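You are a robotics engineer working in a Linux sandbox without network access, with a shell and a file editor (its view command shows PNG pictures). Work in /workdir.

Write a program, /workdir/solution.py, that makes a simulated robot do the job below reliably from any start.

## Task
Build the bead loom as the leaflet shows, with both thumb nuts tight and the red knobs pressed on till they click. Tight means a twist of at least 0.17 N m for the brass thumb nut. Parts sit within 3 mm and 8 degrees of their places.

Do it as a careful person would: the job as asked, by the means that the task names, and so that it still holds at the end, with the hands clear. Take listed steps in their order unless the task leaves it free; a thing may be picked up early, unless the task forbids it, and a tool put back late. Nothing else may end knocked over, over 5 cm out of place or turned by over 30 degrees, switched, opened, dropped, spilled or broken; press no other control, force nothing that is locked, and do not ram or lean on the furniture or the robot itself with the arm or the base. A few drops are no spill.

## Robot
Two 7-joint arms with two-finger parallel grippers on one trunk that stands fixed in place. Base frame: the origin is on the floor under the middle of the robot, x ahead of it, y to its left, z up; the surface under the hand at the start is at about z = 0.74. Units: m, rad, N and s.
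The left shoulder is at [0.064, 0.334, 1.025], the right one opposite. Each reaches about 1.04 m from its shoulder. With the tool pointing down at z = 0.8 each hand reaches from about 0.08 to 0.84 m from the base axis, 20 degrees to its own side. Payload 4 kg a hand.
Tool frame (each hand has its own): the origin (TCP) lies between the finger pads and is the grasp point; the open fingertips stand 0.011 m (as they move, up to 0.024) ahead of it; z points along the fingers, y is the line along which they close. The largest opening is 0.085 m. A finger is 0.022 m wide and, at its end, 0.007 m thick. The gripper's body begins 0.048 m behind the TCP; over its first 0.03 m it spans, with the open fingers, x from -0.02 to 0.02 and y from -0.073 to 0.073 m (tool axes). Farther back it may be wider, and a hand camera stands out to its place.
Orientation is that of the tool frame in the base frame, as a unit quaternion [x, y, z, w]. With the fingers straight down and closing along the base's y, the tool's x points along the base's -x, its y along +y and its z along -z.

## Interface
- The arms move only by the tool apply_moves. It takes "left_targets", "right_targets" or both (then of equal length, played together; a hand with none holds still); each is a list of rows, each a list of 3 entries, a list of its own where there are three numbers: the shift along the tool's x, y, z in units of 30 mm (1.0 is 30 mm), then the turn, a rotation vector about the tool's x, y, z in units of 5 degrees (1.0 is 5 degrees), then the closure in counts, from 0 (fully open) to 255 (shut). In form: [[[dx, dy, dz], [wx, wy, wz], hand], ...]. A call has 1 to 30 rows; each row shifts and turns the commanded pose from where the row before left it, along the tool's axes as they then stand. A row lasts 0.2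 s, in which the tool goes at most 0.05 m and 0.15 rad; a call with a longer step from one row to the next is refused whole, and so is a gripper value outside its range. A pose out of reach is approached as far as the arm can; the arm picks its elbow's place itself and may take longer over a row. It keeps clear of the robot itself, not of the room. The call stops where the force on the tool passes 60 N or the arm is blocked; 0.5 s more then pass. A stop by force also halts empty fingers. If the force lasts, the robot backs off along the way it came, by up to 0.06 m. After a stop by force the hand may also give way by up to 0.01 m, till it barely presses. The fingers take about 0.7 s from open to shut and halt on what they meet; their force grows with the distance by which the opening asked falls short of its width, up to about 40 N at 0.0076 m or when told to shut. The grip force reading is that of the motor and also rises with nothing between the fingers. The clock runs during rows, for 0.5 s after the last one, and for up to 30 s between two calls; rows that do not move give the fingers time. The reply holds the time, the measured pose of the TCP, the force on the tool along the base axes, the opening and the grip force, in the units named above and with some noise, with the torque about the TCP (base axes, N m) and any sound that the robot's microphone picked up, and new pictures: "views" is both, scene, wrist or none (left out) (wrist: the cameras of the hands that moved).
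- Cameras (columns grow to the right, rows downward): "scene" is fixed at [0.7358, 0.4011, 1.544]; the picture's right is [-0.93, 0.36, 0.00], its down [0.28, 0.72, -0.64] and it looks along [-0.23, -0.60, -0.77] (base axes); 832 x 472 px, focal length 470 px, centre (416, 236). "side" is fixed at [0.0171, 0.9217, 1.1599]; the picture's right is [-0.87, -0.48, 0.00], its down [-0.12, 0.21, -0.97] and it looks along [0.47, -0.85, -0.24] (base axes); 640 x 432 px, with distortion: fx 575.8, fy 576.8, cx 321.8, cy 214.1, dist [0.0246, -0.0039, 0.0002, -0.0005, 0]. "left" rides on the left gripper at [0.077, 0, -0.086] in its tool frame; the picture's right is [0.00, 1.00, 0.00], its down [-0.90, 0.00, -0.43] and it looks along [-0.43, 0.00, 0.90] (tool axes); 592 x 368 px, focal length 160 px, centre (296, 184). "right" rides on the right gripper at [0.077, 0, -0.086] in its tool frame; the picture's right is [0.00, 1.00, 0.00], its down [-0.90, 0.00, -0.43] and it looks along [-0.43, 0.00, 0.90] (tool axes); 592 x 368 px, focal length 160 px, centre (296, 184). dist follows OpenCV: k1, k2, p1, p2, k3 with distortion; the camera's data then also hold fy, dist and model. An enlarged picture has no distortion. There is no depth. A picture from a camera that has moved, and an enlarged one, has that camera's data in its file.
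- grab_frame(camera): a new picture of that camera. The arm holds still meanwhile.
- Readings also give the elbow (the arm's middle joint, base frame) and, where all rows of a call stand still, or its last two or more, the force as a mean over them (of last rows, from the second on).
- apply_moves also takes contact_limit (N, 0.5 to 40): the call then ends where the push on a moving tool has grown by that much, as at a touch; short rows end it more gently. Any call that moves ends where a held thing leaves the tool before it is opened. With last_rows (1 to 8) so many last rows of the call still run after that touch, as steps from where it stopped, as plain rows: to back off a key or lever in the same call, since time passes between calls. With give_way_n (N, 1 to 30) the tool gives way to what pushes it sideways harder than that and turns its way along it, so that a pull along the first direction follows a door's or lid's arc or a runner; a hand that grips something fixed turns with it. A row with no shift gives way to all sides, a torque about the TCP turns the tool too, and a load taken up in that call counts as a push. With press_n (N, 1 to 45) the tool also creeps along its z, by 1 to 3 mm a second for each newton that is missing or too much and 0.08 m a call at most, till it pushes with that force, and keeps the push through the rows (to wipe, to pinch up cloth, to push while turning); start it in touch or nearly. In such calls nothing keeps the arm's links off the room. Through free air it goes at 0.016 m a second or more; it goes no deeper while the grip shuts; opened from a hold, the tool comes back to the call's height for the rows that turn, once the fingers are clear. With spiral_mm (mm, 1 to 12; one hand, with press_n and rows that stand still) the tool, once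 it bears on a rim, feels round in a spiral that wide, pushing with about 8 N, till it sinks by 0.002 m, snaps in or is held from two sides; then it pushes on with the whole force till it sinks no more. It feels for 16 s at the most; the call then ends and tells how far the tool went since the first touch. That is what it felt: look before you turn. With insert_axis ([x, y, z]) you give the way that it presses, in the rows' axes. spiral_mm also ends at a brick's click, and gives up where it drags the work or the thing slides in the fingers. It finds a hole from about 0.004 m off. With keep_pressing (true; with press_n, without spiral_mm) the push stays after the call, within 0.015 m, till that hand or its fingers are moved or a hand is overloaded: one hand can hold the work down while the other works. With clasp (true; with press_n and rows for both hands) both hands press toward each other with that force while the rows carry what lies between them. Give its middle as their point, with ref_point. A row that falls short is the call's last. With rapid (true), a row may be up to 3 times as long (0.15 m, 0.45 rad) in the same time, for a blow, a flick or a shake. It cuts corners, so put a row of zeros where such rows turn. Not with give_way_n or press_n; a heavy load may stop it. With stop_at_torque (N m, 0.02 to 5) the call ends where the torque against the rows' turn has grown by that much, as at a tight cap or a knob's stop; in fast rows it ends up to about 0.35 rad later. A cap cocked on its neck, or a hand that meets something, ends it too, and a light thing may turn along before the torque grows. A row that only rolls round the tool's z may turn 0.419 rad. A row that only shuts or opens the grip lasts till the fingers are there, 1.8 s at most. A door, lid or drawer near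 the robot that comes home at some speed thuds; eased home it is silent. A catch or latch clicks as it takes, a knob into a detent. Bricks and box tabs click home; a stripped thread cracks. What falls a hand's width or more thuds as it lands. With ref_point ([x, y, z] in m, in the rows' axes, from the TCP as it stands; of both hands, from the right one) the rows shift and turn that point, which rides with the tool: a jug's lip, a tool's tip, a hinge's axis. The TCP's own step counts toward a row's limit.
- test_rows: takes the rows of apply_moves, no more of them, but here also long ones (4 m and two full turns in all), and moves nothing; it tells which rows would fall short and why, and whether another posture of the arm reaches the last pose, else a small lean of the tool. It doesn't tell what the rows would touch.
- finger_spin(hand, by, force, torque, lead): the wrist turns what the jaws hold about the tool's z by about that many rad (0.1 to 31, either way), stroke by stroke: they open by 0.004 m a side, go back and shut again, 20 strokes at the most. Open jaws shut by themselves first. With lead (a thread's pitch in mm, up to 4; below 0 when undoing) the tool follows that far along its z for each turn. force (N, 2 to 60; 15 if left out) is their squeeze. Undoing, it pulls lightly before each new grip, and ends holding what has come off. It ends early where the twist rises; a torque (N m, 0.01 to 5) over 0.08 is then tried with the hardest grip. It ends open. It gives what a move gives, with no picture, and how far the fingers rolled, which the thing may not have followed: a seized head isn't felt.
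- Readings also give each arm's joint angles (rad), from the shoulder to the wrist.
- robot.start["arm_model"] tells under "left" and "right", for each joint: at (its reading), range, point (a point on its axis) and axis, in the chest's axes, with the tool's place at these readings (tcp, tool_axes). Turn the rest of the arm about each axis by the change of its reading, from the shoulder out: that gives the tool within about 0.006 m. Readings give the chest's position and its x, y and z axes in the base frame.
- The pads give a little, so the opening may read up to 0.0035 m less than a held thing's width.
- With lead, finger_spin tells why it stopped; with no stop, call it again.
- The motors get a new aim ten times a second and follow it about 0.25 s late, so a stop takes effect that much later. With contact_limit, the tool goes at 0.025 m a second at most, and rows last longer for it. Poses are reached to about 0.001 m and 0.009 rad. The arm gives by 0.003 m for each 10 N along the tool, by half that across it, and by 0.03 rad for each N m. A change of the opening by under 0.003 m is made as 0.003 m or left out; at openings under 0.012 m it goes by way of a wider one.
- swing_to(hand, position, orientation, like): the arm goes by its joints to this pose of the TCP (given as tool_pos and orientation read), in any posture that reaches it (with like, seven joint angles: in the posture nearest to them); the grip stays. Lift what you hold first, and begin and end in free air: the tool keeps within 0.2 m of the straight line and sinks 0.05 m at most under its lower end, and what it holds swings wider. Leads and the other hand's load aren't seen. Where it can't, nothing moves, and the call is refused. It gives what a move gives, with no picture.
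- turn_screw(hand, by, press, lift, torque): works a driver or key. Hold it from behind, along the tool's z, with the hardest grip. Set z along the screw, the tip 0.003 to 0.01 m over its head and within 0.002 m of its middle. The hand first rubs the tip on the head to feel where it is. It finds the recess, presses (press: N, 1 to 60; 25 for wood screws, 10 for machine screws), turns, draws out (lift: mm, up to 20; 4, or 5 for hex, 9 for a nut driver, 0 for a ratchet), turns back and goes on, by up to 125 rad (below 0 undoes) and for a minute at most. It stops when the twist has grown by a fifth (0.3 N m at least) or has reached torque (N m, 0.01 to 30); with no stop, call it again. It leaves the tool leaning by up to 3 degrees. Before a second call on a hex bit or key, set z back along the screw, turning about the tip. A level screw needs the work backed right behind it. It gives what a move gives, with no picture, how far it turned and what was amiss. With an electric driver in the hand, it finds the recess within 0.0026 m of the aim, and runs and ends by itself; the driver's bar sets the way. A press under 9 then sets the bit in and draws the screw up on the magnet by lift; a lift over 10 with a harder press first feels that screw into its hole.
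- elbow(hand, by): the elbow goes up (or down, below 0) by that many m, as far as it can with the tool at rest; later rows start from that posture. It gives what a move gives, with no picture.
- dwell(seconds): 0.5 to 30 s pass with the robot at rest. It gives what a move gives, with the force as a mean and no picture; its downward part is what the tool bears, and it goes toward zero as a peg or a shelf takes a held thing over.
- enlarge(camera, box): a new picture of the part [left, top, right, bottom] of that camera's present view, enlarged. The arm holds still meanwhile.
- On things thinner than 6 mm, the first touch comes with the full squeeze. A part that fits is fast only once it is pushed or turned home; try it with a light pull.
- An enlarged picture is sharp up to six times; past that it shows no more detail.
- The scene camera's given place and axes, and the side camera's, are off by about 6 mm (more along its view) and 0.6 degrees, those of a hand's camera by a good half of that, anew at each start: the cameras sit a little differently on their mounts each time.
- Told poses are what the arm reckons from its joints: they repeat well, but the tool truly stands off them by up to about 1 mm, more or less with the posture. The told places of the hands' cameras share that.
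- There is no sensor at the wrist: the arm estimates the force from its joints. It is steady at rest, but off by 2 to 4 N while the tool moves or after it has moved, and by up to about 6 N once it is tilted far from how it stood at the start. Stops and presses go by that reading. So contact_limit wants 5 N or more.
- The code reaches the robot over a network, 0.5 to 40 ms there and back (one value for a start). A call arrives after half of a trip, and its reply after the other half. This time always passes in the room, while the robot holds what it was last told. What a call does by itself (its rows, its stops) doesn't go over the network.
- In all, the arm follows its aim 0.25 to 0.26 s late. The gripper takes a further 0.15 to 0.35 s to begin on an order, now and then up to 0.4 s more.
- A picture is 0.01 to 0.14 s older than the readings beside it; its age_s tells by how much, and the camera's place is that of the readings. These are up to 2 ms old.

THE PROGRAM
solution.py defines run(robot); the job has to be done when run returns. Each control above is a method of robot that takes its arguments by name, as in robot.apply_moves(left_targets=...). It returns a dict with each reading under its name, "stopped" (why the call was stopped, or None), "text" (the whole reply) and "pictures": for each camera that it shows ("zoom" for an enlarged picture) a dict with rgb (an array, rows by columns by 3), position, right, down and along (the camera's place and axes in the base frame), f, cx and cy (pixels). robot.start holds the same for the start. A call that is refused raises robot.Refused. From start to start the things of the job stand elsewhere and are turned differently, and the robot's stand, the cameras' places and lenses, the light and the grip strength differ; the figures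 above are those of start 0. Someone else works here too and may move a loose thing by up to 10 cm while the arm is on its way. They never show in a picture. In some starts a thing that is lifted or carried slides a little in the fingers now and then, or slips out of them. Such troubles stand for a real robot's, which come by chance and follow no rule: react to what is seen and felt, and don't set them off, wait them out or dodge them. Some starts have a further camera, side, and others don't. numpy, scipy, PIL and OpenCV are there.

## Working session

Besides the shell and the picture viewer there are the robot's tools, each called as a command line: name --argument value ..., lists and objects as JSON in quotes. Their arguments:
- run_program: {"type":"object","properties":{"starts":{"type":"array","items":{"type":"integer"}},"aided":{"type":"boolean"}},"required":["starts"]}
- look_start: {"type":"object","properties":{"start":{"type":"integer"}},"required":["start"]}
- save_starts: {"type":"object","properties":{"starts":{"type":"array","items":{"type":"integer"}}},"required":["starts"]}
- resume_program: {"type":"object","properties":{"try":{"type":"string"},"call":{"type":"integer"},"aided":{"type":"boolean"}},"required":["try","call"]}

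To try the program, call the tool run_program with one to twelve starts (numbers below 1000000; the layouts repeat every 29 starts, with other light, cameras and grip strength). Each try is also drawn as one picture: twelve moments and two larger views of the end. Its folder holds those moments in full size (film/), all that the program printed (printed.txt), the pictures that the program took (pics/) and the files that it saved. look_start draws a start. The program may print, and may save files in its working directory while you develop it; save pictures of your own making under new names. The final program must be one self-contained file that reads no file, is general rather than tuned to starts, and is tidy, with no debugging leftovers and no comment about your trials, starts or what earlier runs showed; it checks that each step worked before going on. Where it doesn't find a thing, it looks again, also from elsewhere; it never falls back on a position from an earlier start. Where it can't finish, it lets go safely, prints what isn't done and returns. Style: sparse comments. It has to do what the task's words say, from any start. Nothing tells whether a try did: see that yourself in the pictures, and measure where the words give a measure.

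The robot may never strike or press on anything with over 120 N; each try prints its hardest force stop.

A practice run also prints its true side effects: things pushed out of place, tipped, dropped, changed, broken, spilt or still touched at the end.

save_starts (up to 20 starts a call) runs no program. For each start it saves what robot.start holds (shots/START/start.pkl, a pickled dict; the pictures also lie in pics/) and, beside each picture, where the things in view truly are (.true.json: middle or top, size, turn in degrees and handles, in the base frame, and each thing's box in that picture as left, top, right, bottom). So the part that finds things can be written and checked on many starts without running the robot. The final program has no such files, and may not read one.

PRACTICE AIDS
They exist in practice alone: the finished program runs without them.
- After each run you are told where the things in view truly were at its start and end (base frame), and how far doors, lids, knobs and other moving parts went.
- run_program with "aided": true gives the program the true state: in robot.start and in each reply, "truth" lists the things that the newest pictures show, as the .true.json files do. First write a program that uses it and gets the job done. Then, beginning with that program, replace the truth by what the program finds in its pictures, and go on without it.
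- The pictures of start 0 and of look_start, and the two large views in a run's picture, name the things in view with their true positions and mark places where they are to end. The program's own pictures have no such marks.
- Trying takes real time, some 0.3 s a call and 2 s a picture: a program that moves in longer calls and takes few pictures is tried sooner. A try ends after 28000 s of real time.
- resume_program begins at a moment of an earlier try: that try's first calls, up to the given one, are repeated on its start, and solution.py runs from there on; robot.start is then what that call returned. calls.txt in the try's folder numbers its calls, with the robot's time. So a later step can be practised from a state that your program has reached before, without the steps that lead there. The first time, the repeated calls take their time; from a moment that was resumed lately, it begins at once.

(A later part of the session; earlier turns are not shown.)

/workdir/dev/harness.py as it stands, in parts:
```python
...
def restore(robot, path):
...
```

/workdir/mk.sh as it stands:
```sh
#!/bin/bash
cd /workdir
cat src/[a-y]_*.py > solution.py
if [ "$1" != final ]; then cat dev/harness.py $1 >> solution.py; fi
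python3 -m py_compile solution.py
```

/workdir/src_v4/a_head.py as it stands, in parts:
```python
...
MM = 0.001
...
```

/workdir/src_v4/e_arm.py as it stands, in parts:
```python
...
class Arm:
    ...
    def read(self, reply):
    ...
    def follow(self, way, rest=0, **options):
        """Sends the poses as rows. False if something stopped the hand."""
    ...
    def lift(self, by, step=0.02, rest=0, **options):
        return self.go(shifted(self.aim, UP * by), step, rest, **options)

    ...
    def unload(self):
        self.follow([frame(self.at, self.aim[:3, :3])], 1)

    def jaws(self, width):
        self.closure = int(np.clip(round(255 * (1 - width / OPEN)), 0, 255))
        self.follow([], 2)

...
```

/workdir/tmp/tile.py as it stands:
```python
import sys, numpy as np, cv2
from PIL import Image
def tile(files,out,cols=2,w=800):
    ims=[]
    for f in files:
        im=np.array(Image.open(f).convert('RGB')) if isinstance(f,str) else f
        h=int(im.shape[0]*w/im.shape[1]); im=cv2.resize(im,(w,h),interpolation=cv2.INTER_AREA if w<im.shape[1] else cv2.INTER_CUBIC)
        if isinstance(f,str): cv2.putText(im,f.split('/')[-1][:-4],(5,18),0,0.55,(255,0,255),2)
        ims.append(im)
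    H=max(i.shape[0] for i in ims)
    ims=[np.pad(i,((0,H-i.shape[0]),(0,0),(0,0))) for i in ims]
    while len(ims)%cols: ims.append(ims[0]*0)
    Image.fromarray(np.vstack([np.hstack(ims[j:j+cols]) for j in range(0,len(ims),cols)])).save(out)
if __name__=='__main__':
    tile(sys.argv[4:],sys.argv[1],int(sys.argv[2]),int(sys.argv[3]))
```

```bash
cd /workdir && sed -n '1,400p' runs/036_start16/log.txt | awk '/step comb -1/{f=1} f' | cut -c1-230 | head -150; ls runs/036_start16 runs/036_start16/film
```

```text
[117] step comb -1
[117]  put_on comb -1
[117]   fetch comb
[117]    pick right comb[ 629. -408.  799.] (2.229,6.109,0,0,0.014,0.025)
[119]     inspect rack[ 629. -408.  750.] 10
[120]      fit rack #22 share 1.00 n 139 [ 629.4 -407.9  739.6] yaw -16.1 ax [-0.  0.] d [ 0.28  0.03 -0.05] [-0. -0.  0.]
[122]     inspect comb[ 629. -408.  799.] 3 0.35
[123]      fit comb #23 share 0.85 n 208 [ 628.8 -407.9  748.6] yaw -16.1 ax [-0. -0.] d [-0.38 -0.02 -0.01] [ 0. -0. -0.]
[124]     settle [ 628.8 -408.   837.6] yaw -10.0 ax [0. 0.] .. 0.0006
[125]      miss [[-0.41, 0.15, 0.2]] rot [ 0.  2. -0.] F [ 0.4 -0.6 -0.2]
[127]     in_hand [-0.6 -0.  88.9] yaw 6.2 ax [ 2. -0.] w 0.0137
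[127]   placing [-74.  14.   1.] yaw 0.0 ax [0. 0.]
[127]    -> [-74.  14.   1.] yaw 115.0 ax [0. 0.]
[127]   line_up [-74.  14.   1.] yaw 115.0 ax [0. 0.]
[128]    measure_held
[129]     fit comb #24 share 0.75 n 173 [454.8 -81.1 895. ] yaw 7.4 ax [-3. -3.] d [0.1  0.55 0.13] [ 5. -1.  0.]
[129]     in_hand [-0.7 -0.2 88.8] yaw 6.1 ax [0. 4.] w 0.0137
[129]    measure_loom -0.074
[130]     fit bolted #25 share 1.00 n 192 [ 468.2 -135.9  739.8] yaw -107.5 ax [ 0. -0.] d [-0.31  0.24  0.06] [-0.  0.  2.]
[132]    sight comb [-74.  14.   1.] yaw 115.0 ax [0. 0.]
[133]     fit x #26 share 1.00 n 41 [504.  -69.5 739.8] yaw -107.5 ax [-0. -0.] d [-0.05 -0.11 -0.  ] [ 0.  0. -0.]
[133]     -> [504.  -69.5 740.8] yaw 7.5 ax [-0. -0.]
[134]    measure_held
[135]     fit comb #27 share 0.73 n 173 [504.3 -69.5 777.3] yaw 7.4 ax [-1.  1.] d [ 0.08 -0.25  0.21] [-1. -2.  0.]
[135]     in_hand [-0.1 -0.3 88.5] yaw 6.1 ax [-1.  3.] w 0.0137
[135]    settle [504.2 -69.5 844.3] yaw 13.6 ax [-1. -3.] ..
[136]     miss [[0.06, 0.07, 0.31]] rot [1. 1. 1.] F [ 0.2 -0.4 -0.6]
[136]    -> [504.  -69.5 740.8] yaw 7.5 ax [-0. -0.]
[136]   slide_home [504.  -69.5 740.8] yaw 7.5 ax [-0. -0.]
[140]    -> True
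[140]   let_go right
[143]   -> comb[504. -70. 791.]
[143] step comb 1
[143]  put_on comb 1
[143]   fetch comb
[143]    pick right comb[604.  62. 799.] (2.249,0.2618,0,0,0.014,0.025)
[145]     inspect rack[604.  62. 750.] 10
[146]      fit rack #28 share 1.00 n 142 [604.1  61.6 739.7] yaw -8.0 ax [-0.  0.] d [ 0.36  0.01 -0.03] [-0. -0. -3.]
[148]     inspect comb[604.  62. 799.] 3 0.35
[149]      fit comb #29 share 0.80 n 210 [603.5  61.4 748.7] yaw -8.0 ax [-0.  0.] d [-0.41 -0.08  0.02] [ 0. -0.  0.]
[150]     settle [603.5  61.4 837.7] yaw 15.0 ax [0. 0.] .. 0.0006
[151]      miss [[0.09, -0.47, 0.48]] rot [ 2.  0. -1.] F [-0.4  0.   0.6]
[153]     in_hand [-0.   0.  88.6] yaw 23.1 ax [-0. -0.] w 0.0137
[153]   placing [74. 14.  1.] yaw 0.0 ax [0. 0.]
[153]    -> [74. 14.  1.] yaw 40.0 ax [0. 0.]
[153]   line_up [74. 14.  1.] yaw 40.0 ax [0. 0.]
[154]    measure_held
[155]     fit comb #30 share 0.87 n 168 [ 423.7 -176.   894.8] yaw -67.4 ax [4. 2.] d [-0.11 -0.28  0.04] [-3. -2.  0.]
[155]     in_hand [ 0.7 -0.1 88.6] yaw 23.1 ax [-1. -4.] w 0.0137
[155]    measure_loom 0.074
[156]     fit bolted #31 share 1.00 n 190 [ 469.1 -135.8  739.8] yaw -107.7 ax [ 0. -0.] d [-0.32  0.09  0.04] [-0.  0. -3.]
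[158]    sight comb [74. 14.  1.] yaw 40.0 ax [0. 0.]
[159]     fit x #32 share 1.00 n 41 [ 459.3 -210.5  739.8] yaw -107.7 ax [-0.  0.] d [ 0.06  0.08 -0.  ] [ 0. -0.  0.]
[159]     -> [ 459.3 -210.5  740.8] yaw -67.7 ax [-0.  0.]
[160]    measure_held
[161]     fit comb #33 share 0.86 n 174 [ 459.1 -210.5  777. ] yaw -67.7 ax [-3. -1.] d [-0.04 -0.12  0.04] [ 0. -1. -0.]
[161]     in_hand [ 0.3  0.3 88.5] yaw 23.1 ax [-2. -4.] w 0.0137
[161]    settle [ 459.2 -210.4  844.3] yaw -44.6 ax [1. 4.] ..
[162]     miss [[0.08, 0.13, 0.58]] rot [-0.  0.  1.] F [-1.2 -0.6 -0.9]
[162]    -> [ 459.3 -210.5  740.8] yaw -67.7 ax [-0.  0.]
[162]   slide_home [ 459.3 -210.5  740.8] yaw -67.7 ax [-0.  0.]
[166]    -> True
[166]   let_go right
[169]   -> comb[ 460. -211.  791.]
[169] step roller -1
[169]  put_on roller -1
[169]   fetch roller
[169]    pick right roller[ 574. -392.  811.] (2.229,6.196,0,0,0.014,0.025)
[171]     inspect rack[ 629. -408.  750.] 10
[172]      fit rack #34 share 1.00 n 139 [ 629.  -407.8  739.6] yaw -16.1 ax [-0.  0.] d [-0.21  0.18 -0.04] [ 0.  0. -0.]
[174]     inspect roller[ 573. -392.  811.] 3 0.35
[175]      fit roller #35 share 0.81 n 230 [ 573.2 -391.9  748.8] yaw -16.1 ax [-0. -0.] d [ 0.21 -0.08  0.25] [ 0. -0.  0.]
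[176]     settle [ 573.2 -391.9  837.5] yaw -5.0 ax [0. 0.] .. 0.0006
[177]      miss [[-0.59, -0.05, -0.2]] rot [-2. -4.  1.] F [ 0.1 -0.1  0.4]
[179]     in_hand [-0.2  0.  89. ] yaw 11.1 ax [-4. -0.] w 0.0236
[179]   placing [-109.   -5.    1.] yaw 0.0 ax [0. 0.]
[179]    -> [-109.   -5.    1.] yaw 180.0 ax [0. 0.]
[179]   line_up [-109.   -5.    1.] yaw 180.0 ax [0. 0.]
[180]    measure_held
[181]     fit roller #36 share 0.91 n 193 [491.6 -80.1 894.4] yaw 72.3 ax [0. 3.] d [ 0.14 -0.22  0.18] [-2. -1. -0.]
[181]     in_hand [-0.4  0.2 88.8] yaw 11.1 ax [-5. -2.] w 0.0236
[181]    measure_loom -0.109
[182]     fit bolted #37 share 1.00 n 139 [ 468.8 -135.8  739.8] yaw -107.5 ax [0. 0.] d [0.04 0.47 0.  ] [ 0. -0.  4.]
[184]    sight roller [-109.   -5.    1.] yaw 180.0 ax [0. 0.]
[185]     fit x #38 share 1.00 n 41 [496.5 -29.9 739.8] yaw -107.5 ax [ 0. -0.] d [-0.11  0.13 -0.  ] [-0.  0.  0.]
[185]     -> [496.5 -29.9 740.8] yaw 72.5 ax [ 0. -0.]
[186]    measure_held
[187]     fit roller #39 share 0.61 n 192 [495.9 -31.8 776.2] yaw 72.3 ax [1. 4.] d [-0.54 -0.34  0.1 ] [1. 0. 0.]
[187]     in_hand [-2.2 -0.1 88.7] yaw 11.1 ax [-5. -1.] w 0.0236
[187]    settle [497.  -27.3 844.5] yaw 83.6 ax [-2. -5.] ..
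[190]     miss [[-0.33, -0.14, 0.14]] rot [ 4. -1.  5.] F [-1.5 -0.7 -1. ]
[190]    -> [496.5 -29.9 740.8] yaw 72.5 ax [ 0. -0.]
[190]   slide_home [496.5 -29.9 740.8] yaw 72.5 ax [ 0. -0.]
[193]      > apply_moves {'press_n': 10, 'spiral_mm': 3} ['the right tool went since the first touch: [-0.003, -0.0026, -0.0114]', 'stopped in row 3 (right hand): it sank and bears again, or is held from two sides; the commanded p
[195]    -> True
[195]   let_go right
[198]   -> roller[497. -30. 803.]
[198] step roller 1
[198]  put_on roller 1
[198]   fetch roller
[198]    pick right roller[547.  70. 811.] (2.229,0.6981,0,0,0.014,0.025)
[200]     inspect rack[604.  62. 750.] 10
[201]      fit rack #40 share 1.00 n 144 [604.   61.5 739.5] yaw -7.8 ax [-0.  0.] d [ 0.08  0.1  -0.17] [-0.  0.  3.]
[203]     inspect roller[547.  69. 811.] 3 0.35
[204]      fit roller #41 share 0.90 n 227 [546.3  69.4 748.8] yaw -7.8 ax [-0. -0.] d [-0.02  0.08  0.26] [ 0. -0.  0.]
[205]     settle [546.3  69.4 837.4] yaw 40.0 ax [0. 0.] .. 0.0006
[206]      miss [[0.19, 0.16, -0.08]] rot [-2. -1.  0.] F [ 0.5 -0.4  0.8]
[208]     in_hand [ 0.3 -0.  88.9] yaw 47.8 ax [-0. -0.] w 0.0239
[208]   placing [109.  -5.   1.] yaw 0.0 ax [0. 0.]
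[208]    -> [109.  -5.   1.] yaw 100.0 ax [0. 0.]
[208]   line_up [109.  -5.   1.] yaw 100.0 ax [0. 0.]
[209]    measure_held
[210]     fit roller #42 share 0.95 n 193 [ 392.9 -270.7  895.1] yaw -7.3 ax [-1. -4.] d [0.14 0.5  0.21] [ 1.  0. -0.]
[210]     in_hand [-0.2  0.1 88.7] yaw 47.8 ax [-1.  1.] w 0.0239
[210]    measure_loom 0.109
[211]     fit bolted #43 share 0.98 n 148 [ 466.6 -133.9  739.8] yaw -107.6 ax [ 0. -0.] d [0.32 0.38 0.04] [-0.  0. -3.]
[213]    sight roller [109.  -5.   1.] yaw 100.0 ax [0. 0.]
[214]     fit x #44 share 1.00 n 41 [ 428.6 -236.1  739.8] yaw -107.6 ax [-0. -0.] d [-0.06 -0.02 -0.  ] [ 0.  0. -0.]
[214]     -> [ 428.6 -236.1  740.8] yaw -7.6 ax [-0. -0.]
[215]    measure_held
[216]     fit roller #45 share 0.87 n 194 [ 428.4 -235.8  776.8] yaw -7.9 ax [-1. -3.] d [0.37 0.31 0.14] [ 0. -1. -0.]
[216]     in_hand [-0.  -0.2 88.6] yaw 47.8 ax [-2.  0.] w 0.0239
[216]    settle [ 428.8 -236.1  844.4] yaw 40.2 ax [-1. -1.] ..
[226]     miss [[-0.01, 1.01, 0.35]] rot [-3.  1.  4.] F [ 0.3 -0.2 -0.8]
[226]    -> [ 428.6 -236.1  740.8] yaw -7.6 ax [-0. -0.]
[226]   slide_home [ 428.6 -236.1  740.8] yaw -7.6 ax [-0. -0.]
[230]    -> True
[230]   let_go right
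[233]   -> roller[ 429. -236.  803.]
[233] step plain 0
[233]  put_on plain 0
[233]   review
[233]    hover_across [ 466.6 -133.9  739.8] yaw -107.6 ax [0. 0.] 0.2 0.077
[235]    measure_loom 0
[237]     fit bolted #46 share 0.93 n 165 [ 466.9 -133.7  739.7] yaw -107.5 ax [ 0. -0.] d [-0.21  0.18 -0.03] [-0.  0.  2.]
[237]    find comb[503. -67. 791.]
[237]     look_around .. 0.17
[245]     identify  comb[503. -67. 791.]
[245]      leads  comb[503. -67. 791.]
[245]        -> (0.341,comb[ 494. -141.  758.][0.35 0.94 0.  ])
[245]        -> (0.3736,comb[ 541. -228.  749.][0.79 0.62 0.  ])
[245]        -> (0.4301,comb[ 541. -228.  749.][0.77 0.64 0.  ])
[245]        -> (0.3964,comb[ 494. -139.  750.][0.34 0.91 0.24])
[245]        -> (0.2994,comb[ 495. -149.  759.][0.42 0.91 0.  ])
[245]        -> (0,comb[604.  62. 799.])
[245]        -> (0,comb[ 629. -408.  799.])
[245]        -> (0.1331,comb[509. -74. 791.])
[245]      look_around .. 0.11
[253]       -> (0.433,comb[ 493. -139.  750.][0.36 0.9  0.24])
[253]      right_way_round  comb[ 493. -139.  750.][0.36 0.9  0.24] 
runs/036_start16:
calls.txt
dbg_000_x_c35.jpg
dbg_001_x_c35.jpg
dbg_002_x_c37.jpg
dbg_003_x_c37.jpg
dbg_004_bolted_c40.jpg
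dbg_005_bolted_c43.jpg
dbg_006_bolted_c46.jpg
dbg_007_bolted_c49.jpg
dbg_008_bolted_c52.jpg
dbg_009_x_c55.jpg
dbg_010_rack_c58.jpg
dbg_011_spacer_c61.jpg
dbg_012_spacer_c67.jpg
dbg_013_bolted_c69.jpg
dbg_014_x_c72.jpg
dbg_015_spacer_c74.jpg
dbg_016_rack_c87.jpg
dbg_017_spacer_c90.jpg
dbg_018_spacer_c96.jpg
dbg_019_bolted_c98.jpg
dbg_020_x_c101.jpg
dbg_021_spacer_c103.jpg
dbg_022_rack_c120.jpg
dbg_023_comb_c123.jpg
dbg_024_comb_c129.jpg
dbg_025_bolted_c130.jpg
dbg_026_x_c133.jpg
dbg_027_comb_c135.jpg
dbg_028_rack_c146.jpg
dbg_029_comb_c149.jpg
dbg_030_comb_c155.jpg
dbg_031_bolted_c156.jpg
dbg_032_x_c159.jpg
dbg_033_comb_c161.jpg
dbg_034_rack_c172.jpg
dbg_035_roller_c175.jpg
dbg_036_roller_c181.jpg
dbg_037_bolted_c182.jpg
dbg_038_x_c185.jpg
dbg_039_roller_c187.jpg
dbg_040_rack_c201.jpg
dbg_041_roller_c204.jpg
dbg_042_roller_c210.jpg
dbg_043_bolted_c211.jpg
dbg_044_x_c214.jpg
dbg_045_roller_c216.jpg
dbg_046_bolted_c237.jpg
dbg_047_around_c245.jpg
dbg_048_around_c253.jpg
film
film.png
fits.pkl
log.txt
pics
printed.txt
solution.py
state_0055_prepare.pkl
state_0065_fetch.pkl
state_0084_put_on.pkl
state_0084_step.pkl
state_0094_fetch.pkl
state_0117_put_on.pkl
state_0117_step.pkl
state_0127_fetch.pkl
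state_0143_put_on.pkl
state_0143_step.pkl
state_0153_fetch.pkl
state_0169_put_on.pkl
state_0169_step.pkl
state_0179_fetch.pkl
state_0198_put_on.pkl
state_0198_step.pkl
state_0208_fetch.pkl
state_0233_put_on.pkl
state_0233_step.pkl
state_0253_take_in.pkl
state_0254_take_in.pkl
state_0255_take_in.pkl
state_0256_take_in.pkl
state_0257_take_in.pkl
state_0258_take_in.pkl
state_0259_take_in.pkl
state_0260_take_in.pkl
state_0261_take_in.pkl
state_0262_take_in.pkl

runs/036_start16/film:
00_0s.png
01_18s.png
02_34s.png
03_78s.png
04_125s.png
05_150s.png
06_188s.png
07_222s.png
08_261s.png
09_313s.png
10_371s.png
11_430s.png
```

```bash
cd /workdir && R=runs/036_start16; python3 tmp/tile.py tmp/o.jpg 2 900 $R/dbg_036* $R/dbg_039* $R/dbg_037* $R/dbg_043*; sed -n '186,212p' $R/calls.txt | cut -c1-200
```

```text
186 300.8 s apply_moves
187 300.8 s enlarge
188 302.0 s apply_moves
189 302.9 s apply_moves
190 303.8 s apply_moves
191 305.9 s apply_moves
192 306.8 s apply_moves
193 312.9 s apply_moves
194 314.6 s apply_moves
195 315.5 s apply_moves
196 316.4 s apply_moves
197 318.1 s apply_moves
198 320.0 s apply_moves
199 323.7 s apply_moves
200 325.4 s apply_moves
201 325.4 s enlarge
202 327.2 s apply_moves
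203 328.5 s apply_moves
204 328.5 s enlarge
205 333.1 s apply_moves
206 333.9 s apply_moves
207 335.4 s apply_moves
208 337.1 s apply_moves
209 341.7 s apply_moves
210 341.7 s enlarge
211 341.8 s enlarge
212 342.9 s apply_moves
```

View /workdir/tmp/o.jpg

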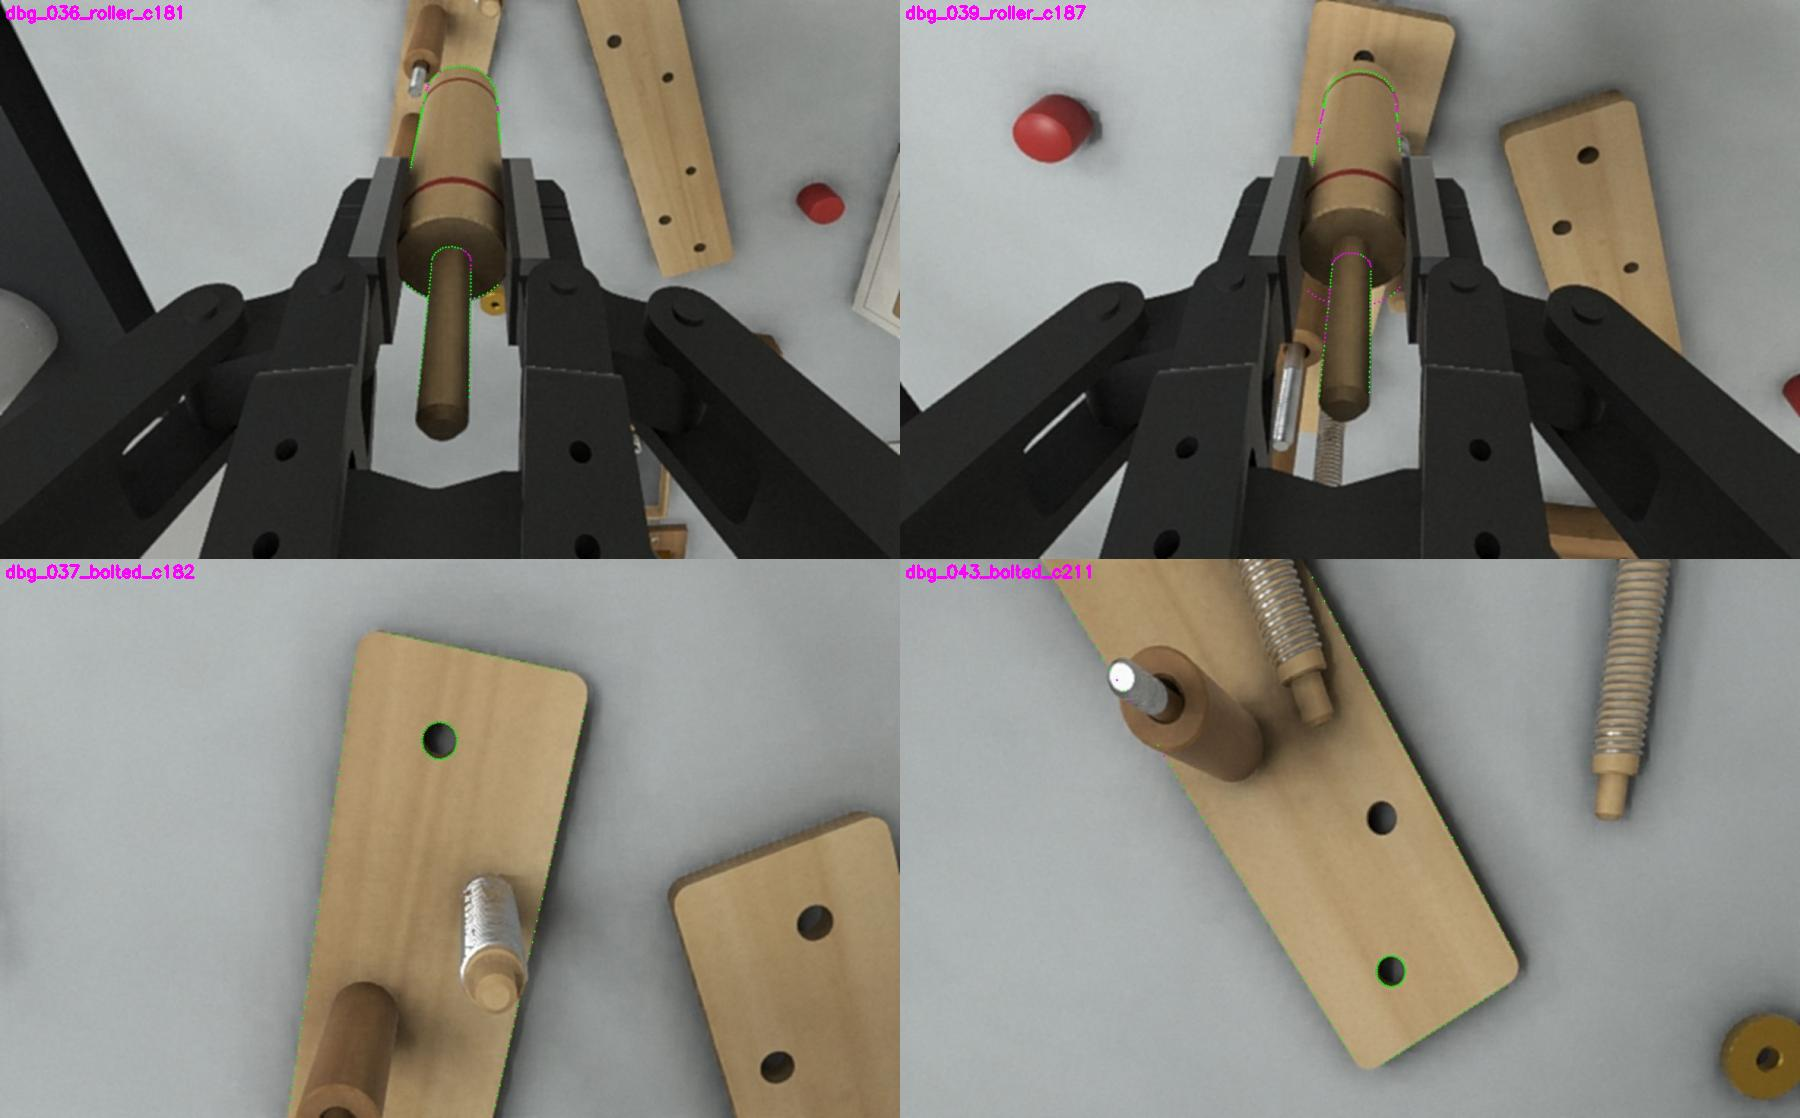

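```bash
cd /workdir
cat > dev/t.py <<'EOF'
def main(robot):
    b = restore(robot, '/workdir/runs/036_start16/state_0179_fetch.pkl')
    arm = b.right; arm.read(robot.start); arm.aim = arm.pose
    def tr(tag):
        r = robot.enlarge(camera='scene', box=[330, 130, 700, 340])
        print(tag, arm.at*1000, arm.force, [(t['name'], t['centre']) for t in robot.truth if 'comb' in t['name'] or 'bolted' in t['name']])
    tr('start')
    arm.lift(-0.008, 1.2 * MM, rest=1); tr('push')
    arm.unload(); tr('unload')
    arm.follow([], 3, press_n=10, spiral_mm=3, insert_axis=(-arm.aim[2, :3]).tolist()); tr('spiral')
    arm.lift(-0.003, 1.2 * MM, rest=1); tr('push')
    arm.unload(); tr('unload')
    arm.load = None
    arm.jaws(0.034); tr('open')
    arm.lift(0.08, 0.012); tr('lift')
EOF
./mk.sh dev/t.py; cat src/d_fit.py
```

```text
# ---------------------------------------------------------------- shapes and edge fitting

ON_TABLE = (5, 5, 0.15, 0.3, 0.3, 30)
ASKEW = (5, 5, 5, 100, 100, 100)


class Body:
    """A part made of upright cylinders (x, y, r, z0, z1, material), slabs (length, width, z0, z1, material)
    and holes (x, y, r, z, material). Given in mm, with the origin under its middle."""

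    def __init__(self, cylinders=(), slabs=(), holes=()):
        self.cylinders, self.slabs, self.holes = (
            [tuple(v * MM for v in item[:-1]) + item[-1:] for item in items] for items in (cylinders, slabs, holes))

    def hides(self, eye, P):
        """Which points lie behind the body, seen from the eye."""
        ray = P - eye
        ray[np.abs(ray) < 1e-9] = 1e-9
        hidden = np.zeros(len(P), bool)
        slack = 0.15 * MM

        def between(axis, low, high):
            return np.sort([(low + slack - eye[axis]) / ray[:, axis], (high - slack - eye[axis]) / ray[:, axis]], 0)

        for x, y, r, z0, z1, _ in self.cylinders:
            start = eye[:2] - (x, y)
            a, b = (ray[:, :2] ** 2).sum(1), ray[:, :2] @ start
            root = np.sqrt(np.maximum(b * b - a * (start @ start - (r - slack) ** 2), 0))
            enter, leave = between(2, z0, z1)
            hidden |= np.maximum(enter, (-b - root) / a).clip(0) < np.minimum(leave, (root - b) / a).clip(None, 1)
        for length, width, z0, z1, _ in self.slabs:
            spans = np.array([between(0, -length / 2, length / 2), between(1, -width / 2, width / 2),
                              between(2, z0, z1)])
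            hidden |= spans[:, 0].max(0).clip(0) < spans[:, 1].min(0).clip(None, 1)
        return hidden

    def outline(self, eye):
        """Visible edge points with their tangents, the way out of the material, and the material."""
        edges = []

        def add(P, along, out, material):
            edges.append((P, np.broadcast_to(along, P.shape), np.broadcast_to(out, P.shape),
                          np.full(len(P), material)))

        def spokes(r):
            angle = np.linspace(0, 2 * np.pi, int(24 + r / (0.25 * MM)), endpoint=False)
            return np.stack([np.cos(angle), np.sin(angle), 0 * angle], 1)

        for x, y, r, z0, z1, material in self.cylinders:
            out = spokes(r)
            P = out * r + (x, y, 0)
            facing = ((eye - P) * out).sum(1) > 0
            for z, keep in ((z1, facing != (eye[2] > z1)), (z0, facing != (eye[2] < z0))):
                add(P[keep] + UP * z, np.cross(UP, out[keep]), out[keep] + UP * np.sign(2 * z - z0 - z1), material)
            away = np.array([eye[0] - x, eye[1] - y, 0])
            if norm(away) > r:
                steep = norm(away) / norm(eye - (x, y, z1))
                heights = np.linspace(z0, z1, int((z1 - z0) * steep / (0.8 * MM)) + 2)[1:-1]
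                for side in (-1, 1):
                    out = turn(UP * side * np.arccos(r / norm(away))) @ unit(away)
                    add(out * r + (x, y, 0) + heights[:, None] * UP, UP, out, material)
        for length, width, z0, z1, material in self.slabs:
            for out in np.array([(1.0, 0, 0), (-1, 0, 0), (0, 1, 0), (0, -1, 0)]):
                reach, span = (length / 2, width / 2) if out[0] else (width / 2, length / 2)
                along = np.cross(UP, out)
                steps = np.linspace(7 * MM - span, span - 7 * MM, 24 if out[0] else int(span / (1.5 * MM)))
                P = out * reach + steps[:, None] * along
                add(P + UP * z1, along, out, material)
                if eye @ out - reach > 0.25 * (eye[2] - z1):
                    add(P[::3] + UP * z0, along, out, material)
        for x, y, r, z, material in self.holes:
            out = spokes(r)
            add(out * r + (x, y, z), np.cross(UP, out), -out, material)
        P, along, out, material = (np.concatenate(column) for column in zip(*edges))
        seen = ~self.hides(eye, P)
        return P[seen], along[seen], out[seen], material[seen]


class Pads:
    """The grey front faces of the open fingers' pads, in the tool frame."""
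    FACES = [np.array([(11, 49.15, -26), (11, 49.15, 7.4), (11, 44.05, 7.4), (11, 44.05, -26)]) * (MM, side * MM, MM)
             for side in (-1, 1)]

    def outline(self, eye):
        edges = [(p + t * (q - p), unit(q - p), p + q - 2 * face.mean(0))
                 for face in self.FACES for p, q in zip(face, face[1:]) for t in np.linspace(0.15, 0.85, 20)]
        return *np.array(edges).transpose(1, 0, 2), np.full(len(edges), "steel")


class Trace:
    """A body's outline at some pose in one shot. screens: (body, pose) of what may stand in front of it."""

    def __init__(self, shot, body, pose, screens=()):
        P, along, out, material = body.outline(carry(inv(pose), shot.eye))
        uv = shot.project(carry(pose, P))
        tangent = unit(shot.project(carry(pose, P + 1e-5 * along)) - uv)
        normal = tangent[:, ::-1] * (1, -1)
        normal *= np.sign(((shot.project(carry(pose, P + 1e-5 * out)) - uv) * normal).sum(1))[:, None]
        seen = shot.shows(uv, 6)
        for screen, at in screens:
            seen &= ~screen.hides(carry(inv(at), shot.eye), carry(inv(at) @ pose, P))
        self.shot, self.P, self.uv = shot, P[seen], uv[seen]
        self.normal, self.material, self.in_view = normal[seen], material[seen], seen.mean()

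    def fitting(self, colours):
        match = np.zeros(colours.shape[:-1])
        for material in set(self.material):
            own = self.material == material
            match[own] = likeness(colours[own], self.shot.arm.white, material)
        return match

    def rate(self, poses):
        """Summed edge evidence for each of the poses."""
        view = inv(self.shot.pose) @ poses
        uv = self.shot.pixels(np.einsum("kij,nj->nki", view[:, :3, :3], self.P) + view[:, :3, 3])
        inner, outer = (self.shot.smooth[at[..., 1], at[..., 0]] for at in (
            np.clip(np.rint(uv + side * 2.2 * self.normal[:, None]), 0, self.shot.size - 1).astype(int)
            for side in (-1, 1)))
        contrast = norm(inner - outer, axis=-1)
        return (contrast / (contrast + 20) * (0.3 + 0.7 * self.fitting(inner))).sum(0)

    def snap(self, reach):
        """Finds the picture's edge within reach pixels of each outline point."""
        steps = np.arange(-reach - 2.5, reach + 2.51, 0.5)
        profile = self.shot.colours(self.uv[:, None] + steps[:, None] * self.normal[:, None])
        slope = norm(profile[:, 6:-2] - profile[:, 2:-6], axis=-1)
        left, mid, right = slope[:, :-2], slope[:, 1:-1], slope[:, 2:]
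        steps = steps[5:-5]
        merit = (mid / (mid + 15) * (0.4 + 0.6 * self.fitting(profile[:, :-10]))
                 * (1 - 0.4 * (steps / reach) ** 2) * ((mid >= left) & (mid > right) & (mid > 4)))
        at = np.arange(len(merit)), merit.argmax(1)
        fine = 0.25 * (right[at] - left[at]) / np.maximum(2 * mid[at] - left[at] - right[at], 1e-3)
        self.edge = self.uv + (steps[at[1]] + fine.clip(-0.25, 0.25))[:, None] * self.normal
        self.weight = (merit[at] > 0) * mid[at] / (mid[at] + 8)
        return self

    def miss(self, pose):
        return ((self.shot.project(carry(pose, self.P)) - self.edge) * self.normal).sum(1)

    def found(self, pose):
        slack = max(1, 0.2 * MM * self.shot.f / norm(self.shot.eye - carry(pose, self.P.mean(0))))
        return (np.abs(self.miss(pose)) < slack) * ramp(self.weight, 0.35, 0.55)

    def weeded(self, pose):
        self.weight = self.weight * (np.abs(self.miss(pose)) < 1)
        return self


def solve(miss, weight, x, spread, width):
    """Robust least squares; x is held to zero by the given spreads."""
    for _ in range(5):
        r = miss(x)
        J = np.stack([(miss(x + d) - r) / 1e-6 for d in 1e-6 * np.eye(len(x))], 1) * spread
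        w = weight * np.maximum(1 - (r / width) ** 2, 0) ** 2
        x = x - spread * np.linalg.solve(J.T @ (J * w[:, None]) + np.eye(len(x)), J.T @ (w * r) + x / spread)
    return x


def search(body, pose, shots, steps, screens=(), about=None):
    """The best of the poses that the steps lead to: shifts and turns in the frame about, else in the body's."""
    about = pose if about is None else about
    poses = np.tile(np.eye(4), (len(steps), 1, 1))
    poses[:, :3, 3], poses[:, :3, :3] = steps[:, :3], turn(steps[:, 3:])
    poses = about @ poses @ inv(about) @ pose
    traces = [Trace(shot, body, pose, screens) for shot in shots]
    score = np.concatenate([sum(t.rate(poses[i:i + 500]) for t in traces) for i in range(0, len(poses), 500)])
    return poses[score.argmax()] if score.any() else pose


def span(reach, pitch):
    return np.arange(-reach, reach + pitch / 2, pitch)


def sweep(x=(0,), y=(0,), z=(0,), roll=(0,), pitch=(0,), yaw=(0,)):
    """All combinations of these shifts (mm) and turns (mrad)."""
    return np.array(list(itertools.product(x, y, z, roll, pitch, yaw))) * MM


def fit(body, pose, shots, spread, screens=(), about=None, reaches=(6, 3, 2)):
    """Draws the body's outline onto the edges. Gives the pose, the share of the outline found, the traces."""
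    about = pose if about is None else about
    x, spread, rest = np.zeros(6), np.asarray(spread) * MM, inv(about) @ pose
    for reach in reaches:
        traces = [Trace(shot, body, nudged(about, x) @ rest, screens) for shot in shots]
        traces = [t.snap(reach) for t in traces if len(t.P) > 8]
        if not traces:
            return pose, 0.0, []

        def miss(step):
            at = nudged(about, step) @ rest
            return np.concatenate([t.miss(at) for t in traces])

        weight = np.concatenate([t.weight for t in traces])
        x = solve(miss, weight, x, spread, 1.2 * reach)
    pose = nudged(about, x) @ rest
    return pose, float(np.concatenate([t.found(pose) for t in traces]).mean()), traces


def firmness(pose, traces):
    """The share of the outline found, counting the edges that run in the direction where it is least."""
    if not traces:
        return 0.0
    normal, found = np.concatenate([t.normal for t in traces]), np.concatenate([t.found(pose) for t in traces])
    return np.linalg.eigvals(np.linalg.solve(normal.T @ normal + 5 * np.eye(2), (normal.T * found) @ normal)).real.min()


def fit_mount(arm, pose, traces, pads=()):
    """Finds where the camera truly sits on the hand, from one board seen from many sides and from the pads."""
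    def miss(x):
        arm.mount = nudged(np.eye(4), x[:6])
        at = nudged(pose, x[6:])
        return np.concatenate([t.miss(at) for t in traces] + [t.miss(t.shot.tool) for t in pads])

    weight = np.concatenate([0.02 * t.weight for t in traces] + [0.2 * t.weight for t in pads])
    x = np.zeros(12)
    for width in (200, 30, 8):
        x = solve(miss, weight, x, np.array([3, 3, 5, 6, 6, 6, 20, 20, 1, 0.3, 0.3, 50]) * MM, width)
    return nudged(pose, x[6:]), float(np.percentile(np.abs(miss(x))[weight > 0], 90))
```

resume_program --try "036_start16" --call 190 --aided true

```text
start 16: the program ran to its end; ended at 322 s after 15 calls; force stops 0; side effects: none; picture: runs/037_start16/film.png
truly, at the start (base frame, m): bolted loom side middle [0.467, -0.136, 0.801], turned -107.0 degrees; plain loom side middle [0.611, -0.191, 0.746], turned 105.0 degrees; oak spacer tube middle [0.661, 0.054, 0.8], turned -98.0 degrees; spring comb middle [0.604, 0.062, 0.8], turned -98.0 degrees; warp roller middle [0.546, 0.07, 0.812], turned -98.0 degrees; black ratchet disc middle [0.757, 0.123, 0.744], turned 54.0 degrees; oak spacer tube middle [0.685, -0.424, 0.8], turned -106.0 degrees; spring comb middle [0.629, -0.408, 0.8], turned -106.0 degrees; warp roller middle [0.573, -0.392, 0.812], turned -106.0 degrees; black ratchet disc middle [0.726, -0.501, 0.744], turned 3.0 degrees; brass thumb nut middle [0.714, 0.179, 0.745], turned 58.0 degrees; red roller knob middle [0.359, -0.048, 0.75], turned 137.0 degrees; brass thumb nut middle [0.484, -0.339, 0.745], turned -160.0 degrees; red roller knob middle [0.729, -0.265, 0.75], turned -91.0 degrees; crystal barrel middle [0.554, -0.624, 0.754], turned -77.0 degrees; silver ribbed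 spacer middle [0.554, -0.58, 0.748], turned -73.0 degrees
truly, at the end (base frame, m): bolted loom side middle [0.466, -0.136, 0.801], turned -107.0 degrees; plain loom side middle [0.611, -0.191, 0.746], turned 105.0 degrees; oak spacer tube middle [0.443, -0.168, 0.792], turned -96.0 degrees; spring comb middle [0.458, -0.211, 0.792], turned -157.0 degrees; warp roller middle [0.546, 0.07, 0.812], turned -98.0 degrees; black ratchet disc middle [0.757, 0.123, 0.744], turned 54.0 degrees; oak spacer tube middle [0.466, -0.097, 0.792], turned -105.0 degrees; spring comb middle [0.501, -0.069, 0.792], turned -82.0 degrees; warp roller middle [0.493, -0.03, 0.804], turned -18.0 degrees; black ratchet disc middle [0.726, -0.501, 0.744], turned 3.0 degrees; brass thumb nut middle [0.714, 0.179, 0.745], turned 58.0 degrees; red roller knob middle [0.359, -0.048, 0.75], turned 137.0 degrees; brass thumb nut middle [0.484, -0.339, 0.745], turned -160.0 degrees; red roller knob middle [0.729, -0.265, 0.75], turned -91.0 degrees; oak parts rack middle [0.604, 0.062, 0.758], turned -98.0 degrees; white pot lid middle [0.397, 0.445, 0.745], turned -90.0 degrees
start [497.6 -26.7 844.4] [-1.5 -0.7 -1. ] [('bolted loom side', [0.469, -0.135, 0.801]), ('spring comb', [0.46, -0.21, 0.792]), ('spring comb', [0.504, -0.069, 0.792])]
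push [497.7 -26.4 843.5] [-4.1 -1.9 11.5] [('bolted loom side', [0.469, -0.135, 0.801]), ('spring comb', [0.46, -0.21, 0.792]), ('spring comb', [0.504, -0.069, 0.792])]
unload [497.4 -26.7 843.5] [-1.6  0.  -0.5] [('bolted loom side', [0.469, -0.135, 0.801]), ('spring comb', [0.46, -0.21, 0.792]), ('spring comb', [0.504, -0.069, 0.792])]
spiral [493.3 -29.4 832.1] [-0.6 -0.9 -0.6] [('bolted loom side', [0.466, -0.136, 0.801]), ('spring comb', [0.458, -0.211, 0.792]), ('spring comb', [0.501, -0.069, 0.792])]
push [493.4 -29.4 832.1] [-1.7 -1.9  4.9] [('bolted loom side', [0.466, -0.136, 0.801]), ('spring comb', [0.458, -0.211, 0.792]), ('spring comb', [0.501, -0.069, 0.792])]
unload [493.4 -29.4 832.1] [-0.3 -0.8 -0.6] [('bolted loom side', [0.466, -0.136, 0.801]), ('spring comb', [0.458, -0.211, 0.792]), ('spring comb', [0.501, -0.069, 0.792])]
open [493.4 -29.4 832.1] [-0.3 -0.7 -0.8] [('bolted loom side', [0.466, -0.136, 0.801]), ('spring comb', [0.458, -0.211, 0.792]), ('spring comb', [0.501, -0.069, 0.792])]
lift [493.2 -29.8 911.6] [ 0.3 -0.4 -0.6] [('bolted loom side', [0.466, -0.136, 0.801]), ('spring comb', [0.458, -0.211, 0.792]), ('spring comb', [0.501, -0.069, 0.792])]
real 180 s; []
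```

```bash
cd /workdir && R=runs/036_start16; python3 -c "
import cv2,numpy as np
ims=[cv2.imread('$R/film/'+f) for f in ('08_261s.png','09_313s.png','10_371s.png')]
print(ims[0].shape)
cv2.imwrite('tmp/o.jpg',np.vstack([cv2.resize(i[80:330,330:700],None,fx=2.5,fy=2.5,interpolation=cv2.INTER_CUBIC) for i in ims[1:]]))"; ls $R/pics | tail -30
```

```text
(400, 640, 3)
232_zoom.json
232_zoom.png
239_zoom.json
239_zoom.png
240_zoom.json
240_zoom.png
243_zoom.json
243_zoom.png
245_zoom.json
245_zoom.png
267_zoom.json
267_zoom.png
268_zoom.json
268_zoom.png
270_zoom.json
270_zoom.png
272_zoom.json
272_zoom.png
274_zoom.json
274_zoom.png
276_zoom.json
276_zoom.png
279_zoom.json
279_zoom.png
281_zoom.json
281_zoom.png
283_zoom.json
283_zoom.png
285_zoom.json
285_zoom.png
```

View /workdir/tmp/o.jpg

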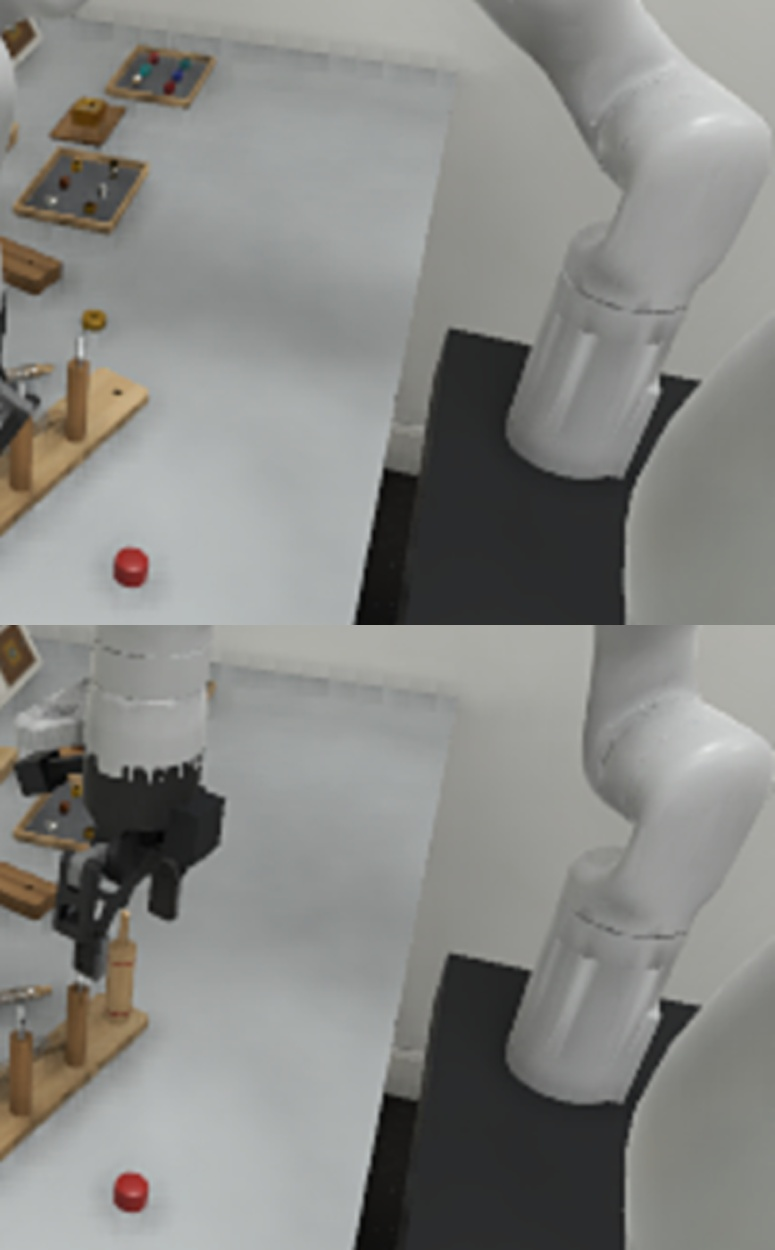

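```bash
cd /workdir; cat tmp/load.py tmp/st.py src/b_shot.py
```

```text
import glob,pickle,sys,time
sys.path.append('/workdir/tmp')
from tile import tile
for f in sorted(glob.glob('/workdir/src/[a-y]_*.py')): exec(compile(open(f).read(),f,'exec'))
np.set_printoptions(suppress=True,linewidth=200,precision=3)
class FA:
    def __init__(s): s.mount=np.eye(4);s.calibrated=False;s.width=0.0852;s.white=np.ones(3)
def loadsv(f):
    V,T,C=pickle.load(open(f,'rb'));a=FA();S=[];Z=[]
    for p,R,q,c in V: a.pose=frame(p,R);S.append(Shot(c,a))
    for p,R,q,c,zs in C: a.pose=frame(p,R);Z.append([Shot(z,a) for z in zs])
    return a,S,T,Z
import json
def runshots(run, kind='right', first=1, count=14):
    st=pickle.load(open('/workdir/shots/0/start.pkl','rb')); p=st['pictures']['right']
    a=FA(); a.pose=frame(st['right_tool_pos'],Rotation.from_quat(st['right_orientation']).as_matrix()); a.white=np.full(3,190.)
    cam=inv(a.pose)@Shot(p,a).told; S=[]
    for f in sorted(glob.glob(f'/workdir/runs/{run}/pics/*_{kind}.json'),key=lambda f:int(f.split('/')[-1].split('_')[0]))[first:first+count]:
        c=json.load(open(f)); c['rgb']=cv2.imread(f[:-4]+'png')[...,::-1]
        a.pose=Shot(c,a).told@inv(cam); S.append(Shot(c,a))
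    return a,S
def fitshots(rec):
    S=[]
    for d in rec['shots']:
        a=FA(); a.mount,a.white,a.width,a.pose,a.calibrated=d['mount'],d['white'],d['width'],d['tool'],True
        T=d['told']; S.append(Shot(dict(rgb=cv2.imdecode(d['jpg'],1),f=d['f'],cx=d['centre'][0]+.5,cy=d['centre'][1]+.5,position=T[:3,3],right=T[:3,0],down=T[:3,1],along=T[:3,2]),a))
    return S
exec(open('/workdir/tmp/load.py').read())
import gzip
_h=open('/workdir/dev/harness.py').read()
_N=[0]
exec(_h[_h.index('def restore'):_h.index('for _n, _f in list')])
exec(_h[_h.index('def ps'):_h.index('class _Rob')])
# ---------------------------------------------------------------- pictures

class Shot:
    """A hand camera's picture. The arm's mount correction applies to it at all times."""

    def __init__(self, picture, arm):
        self.rgb = np.asarray(picture["rgb"], np.uint8)
        self.f = picture["f"]
        self.centre = np.array([picture["cx"], picture["cy"]]) - 0.5
        axes = np.array([picture[k] for k in ("right", "down", "along")]).T
        self.told = frame(picture["position"], Rotation.from_matrix(axes).as_matrix())
        self.arm, self.tool = arm, arm.pose
        self.size = np.array(self.rgb.shape[1::-1])
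        self.smooth = cv2.GaussianBlur(self.rgb.astype(np.float32), (0, 0), 0.8)
        self.clear = self.past_fingers(arm, MM if arm.calibrated else 6 * MM)

    @property
    def pose(self):
        return self.told @ self.arm.mount

    @property
    def eye(self):
        return self.pose[:3, 3]

    def pixels(self, P):
        return P[..., :2] / np.maximum(P[..., 2:], 0.01) * self.f + self.centre

    def project(self, P):
        return self.pixels(carry(inv(self.pose), P))

    def on_level(self, uv, z):
        uv = (np.asarray(uv, float) - self.centre) / self.f
        ray = np.concatenate([uv, np.ones_like(uv[..., :1])], -1) @ self.pose[:3, :3].T
        return self.eye + ray * ((z - self.eye[2]) / ray[..., 2])[..., None]

    def level_map(self, z):
        """Homography from (x, y) on the level z to pixels."""
        K = np.array([[self.f, 0, self.centre[0]], [0, self.f, self.centre[1]], [0, 0, 1]])
        return K @ inv(self.pose)[:3] @ np.array([[1, 0, 0], [0, 1, 0], [0, 0, z], [0, 0, 1]])

    def cover(self, corners):
        """1 where the picture shows the block with these corners, else 0."""
        hull = cv2.convexHull(self.project(corners).astype(np.int32))
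        return cv2.fillConvexPoly(np.zeros(self.rgb.shape[:2], np.uint8), hull, 1)

    def past_fingers(self, arm, margin):
        blocks = [block + margin * np.sign(block - block.mean(0)) for block in hand_blocks(arm.width)[:9]]
        return 1 - np.max([self.cover(carry(arm.pose, block)) for block in blocks], 0)

    def past_load(self):
        load = self.arm.load
        if load:
            self.clear &= 1 - self.cover(load.corners(self.tool @ load.in_hand))
        return self

    def shows(self, uv, border=3):
        inside = ((uv > border) & (uv < self.size - 1 - border)).all(-1)
        at = np.clip(np.rint(uv), 0, self.size - 1).astype(int)
        return inside & (self.clear[at[..., 1], at[..., 0]] > 0)

    def colours(self, uv):
        at = [uv[..., 1], uv[..., 0]]
        return np.stack([ndimage.map_coordinates(self.smooth[..., k], at, order=1, mode="nearest")
                         for k in range(3)], -1)
```

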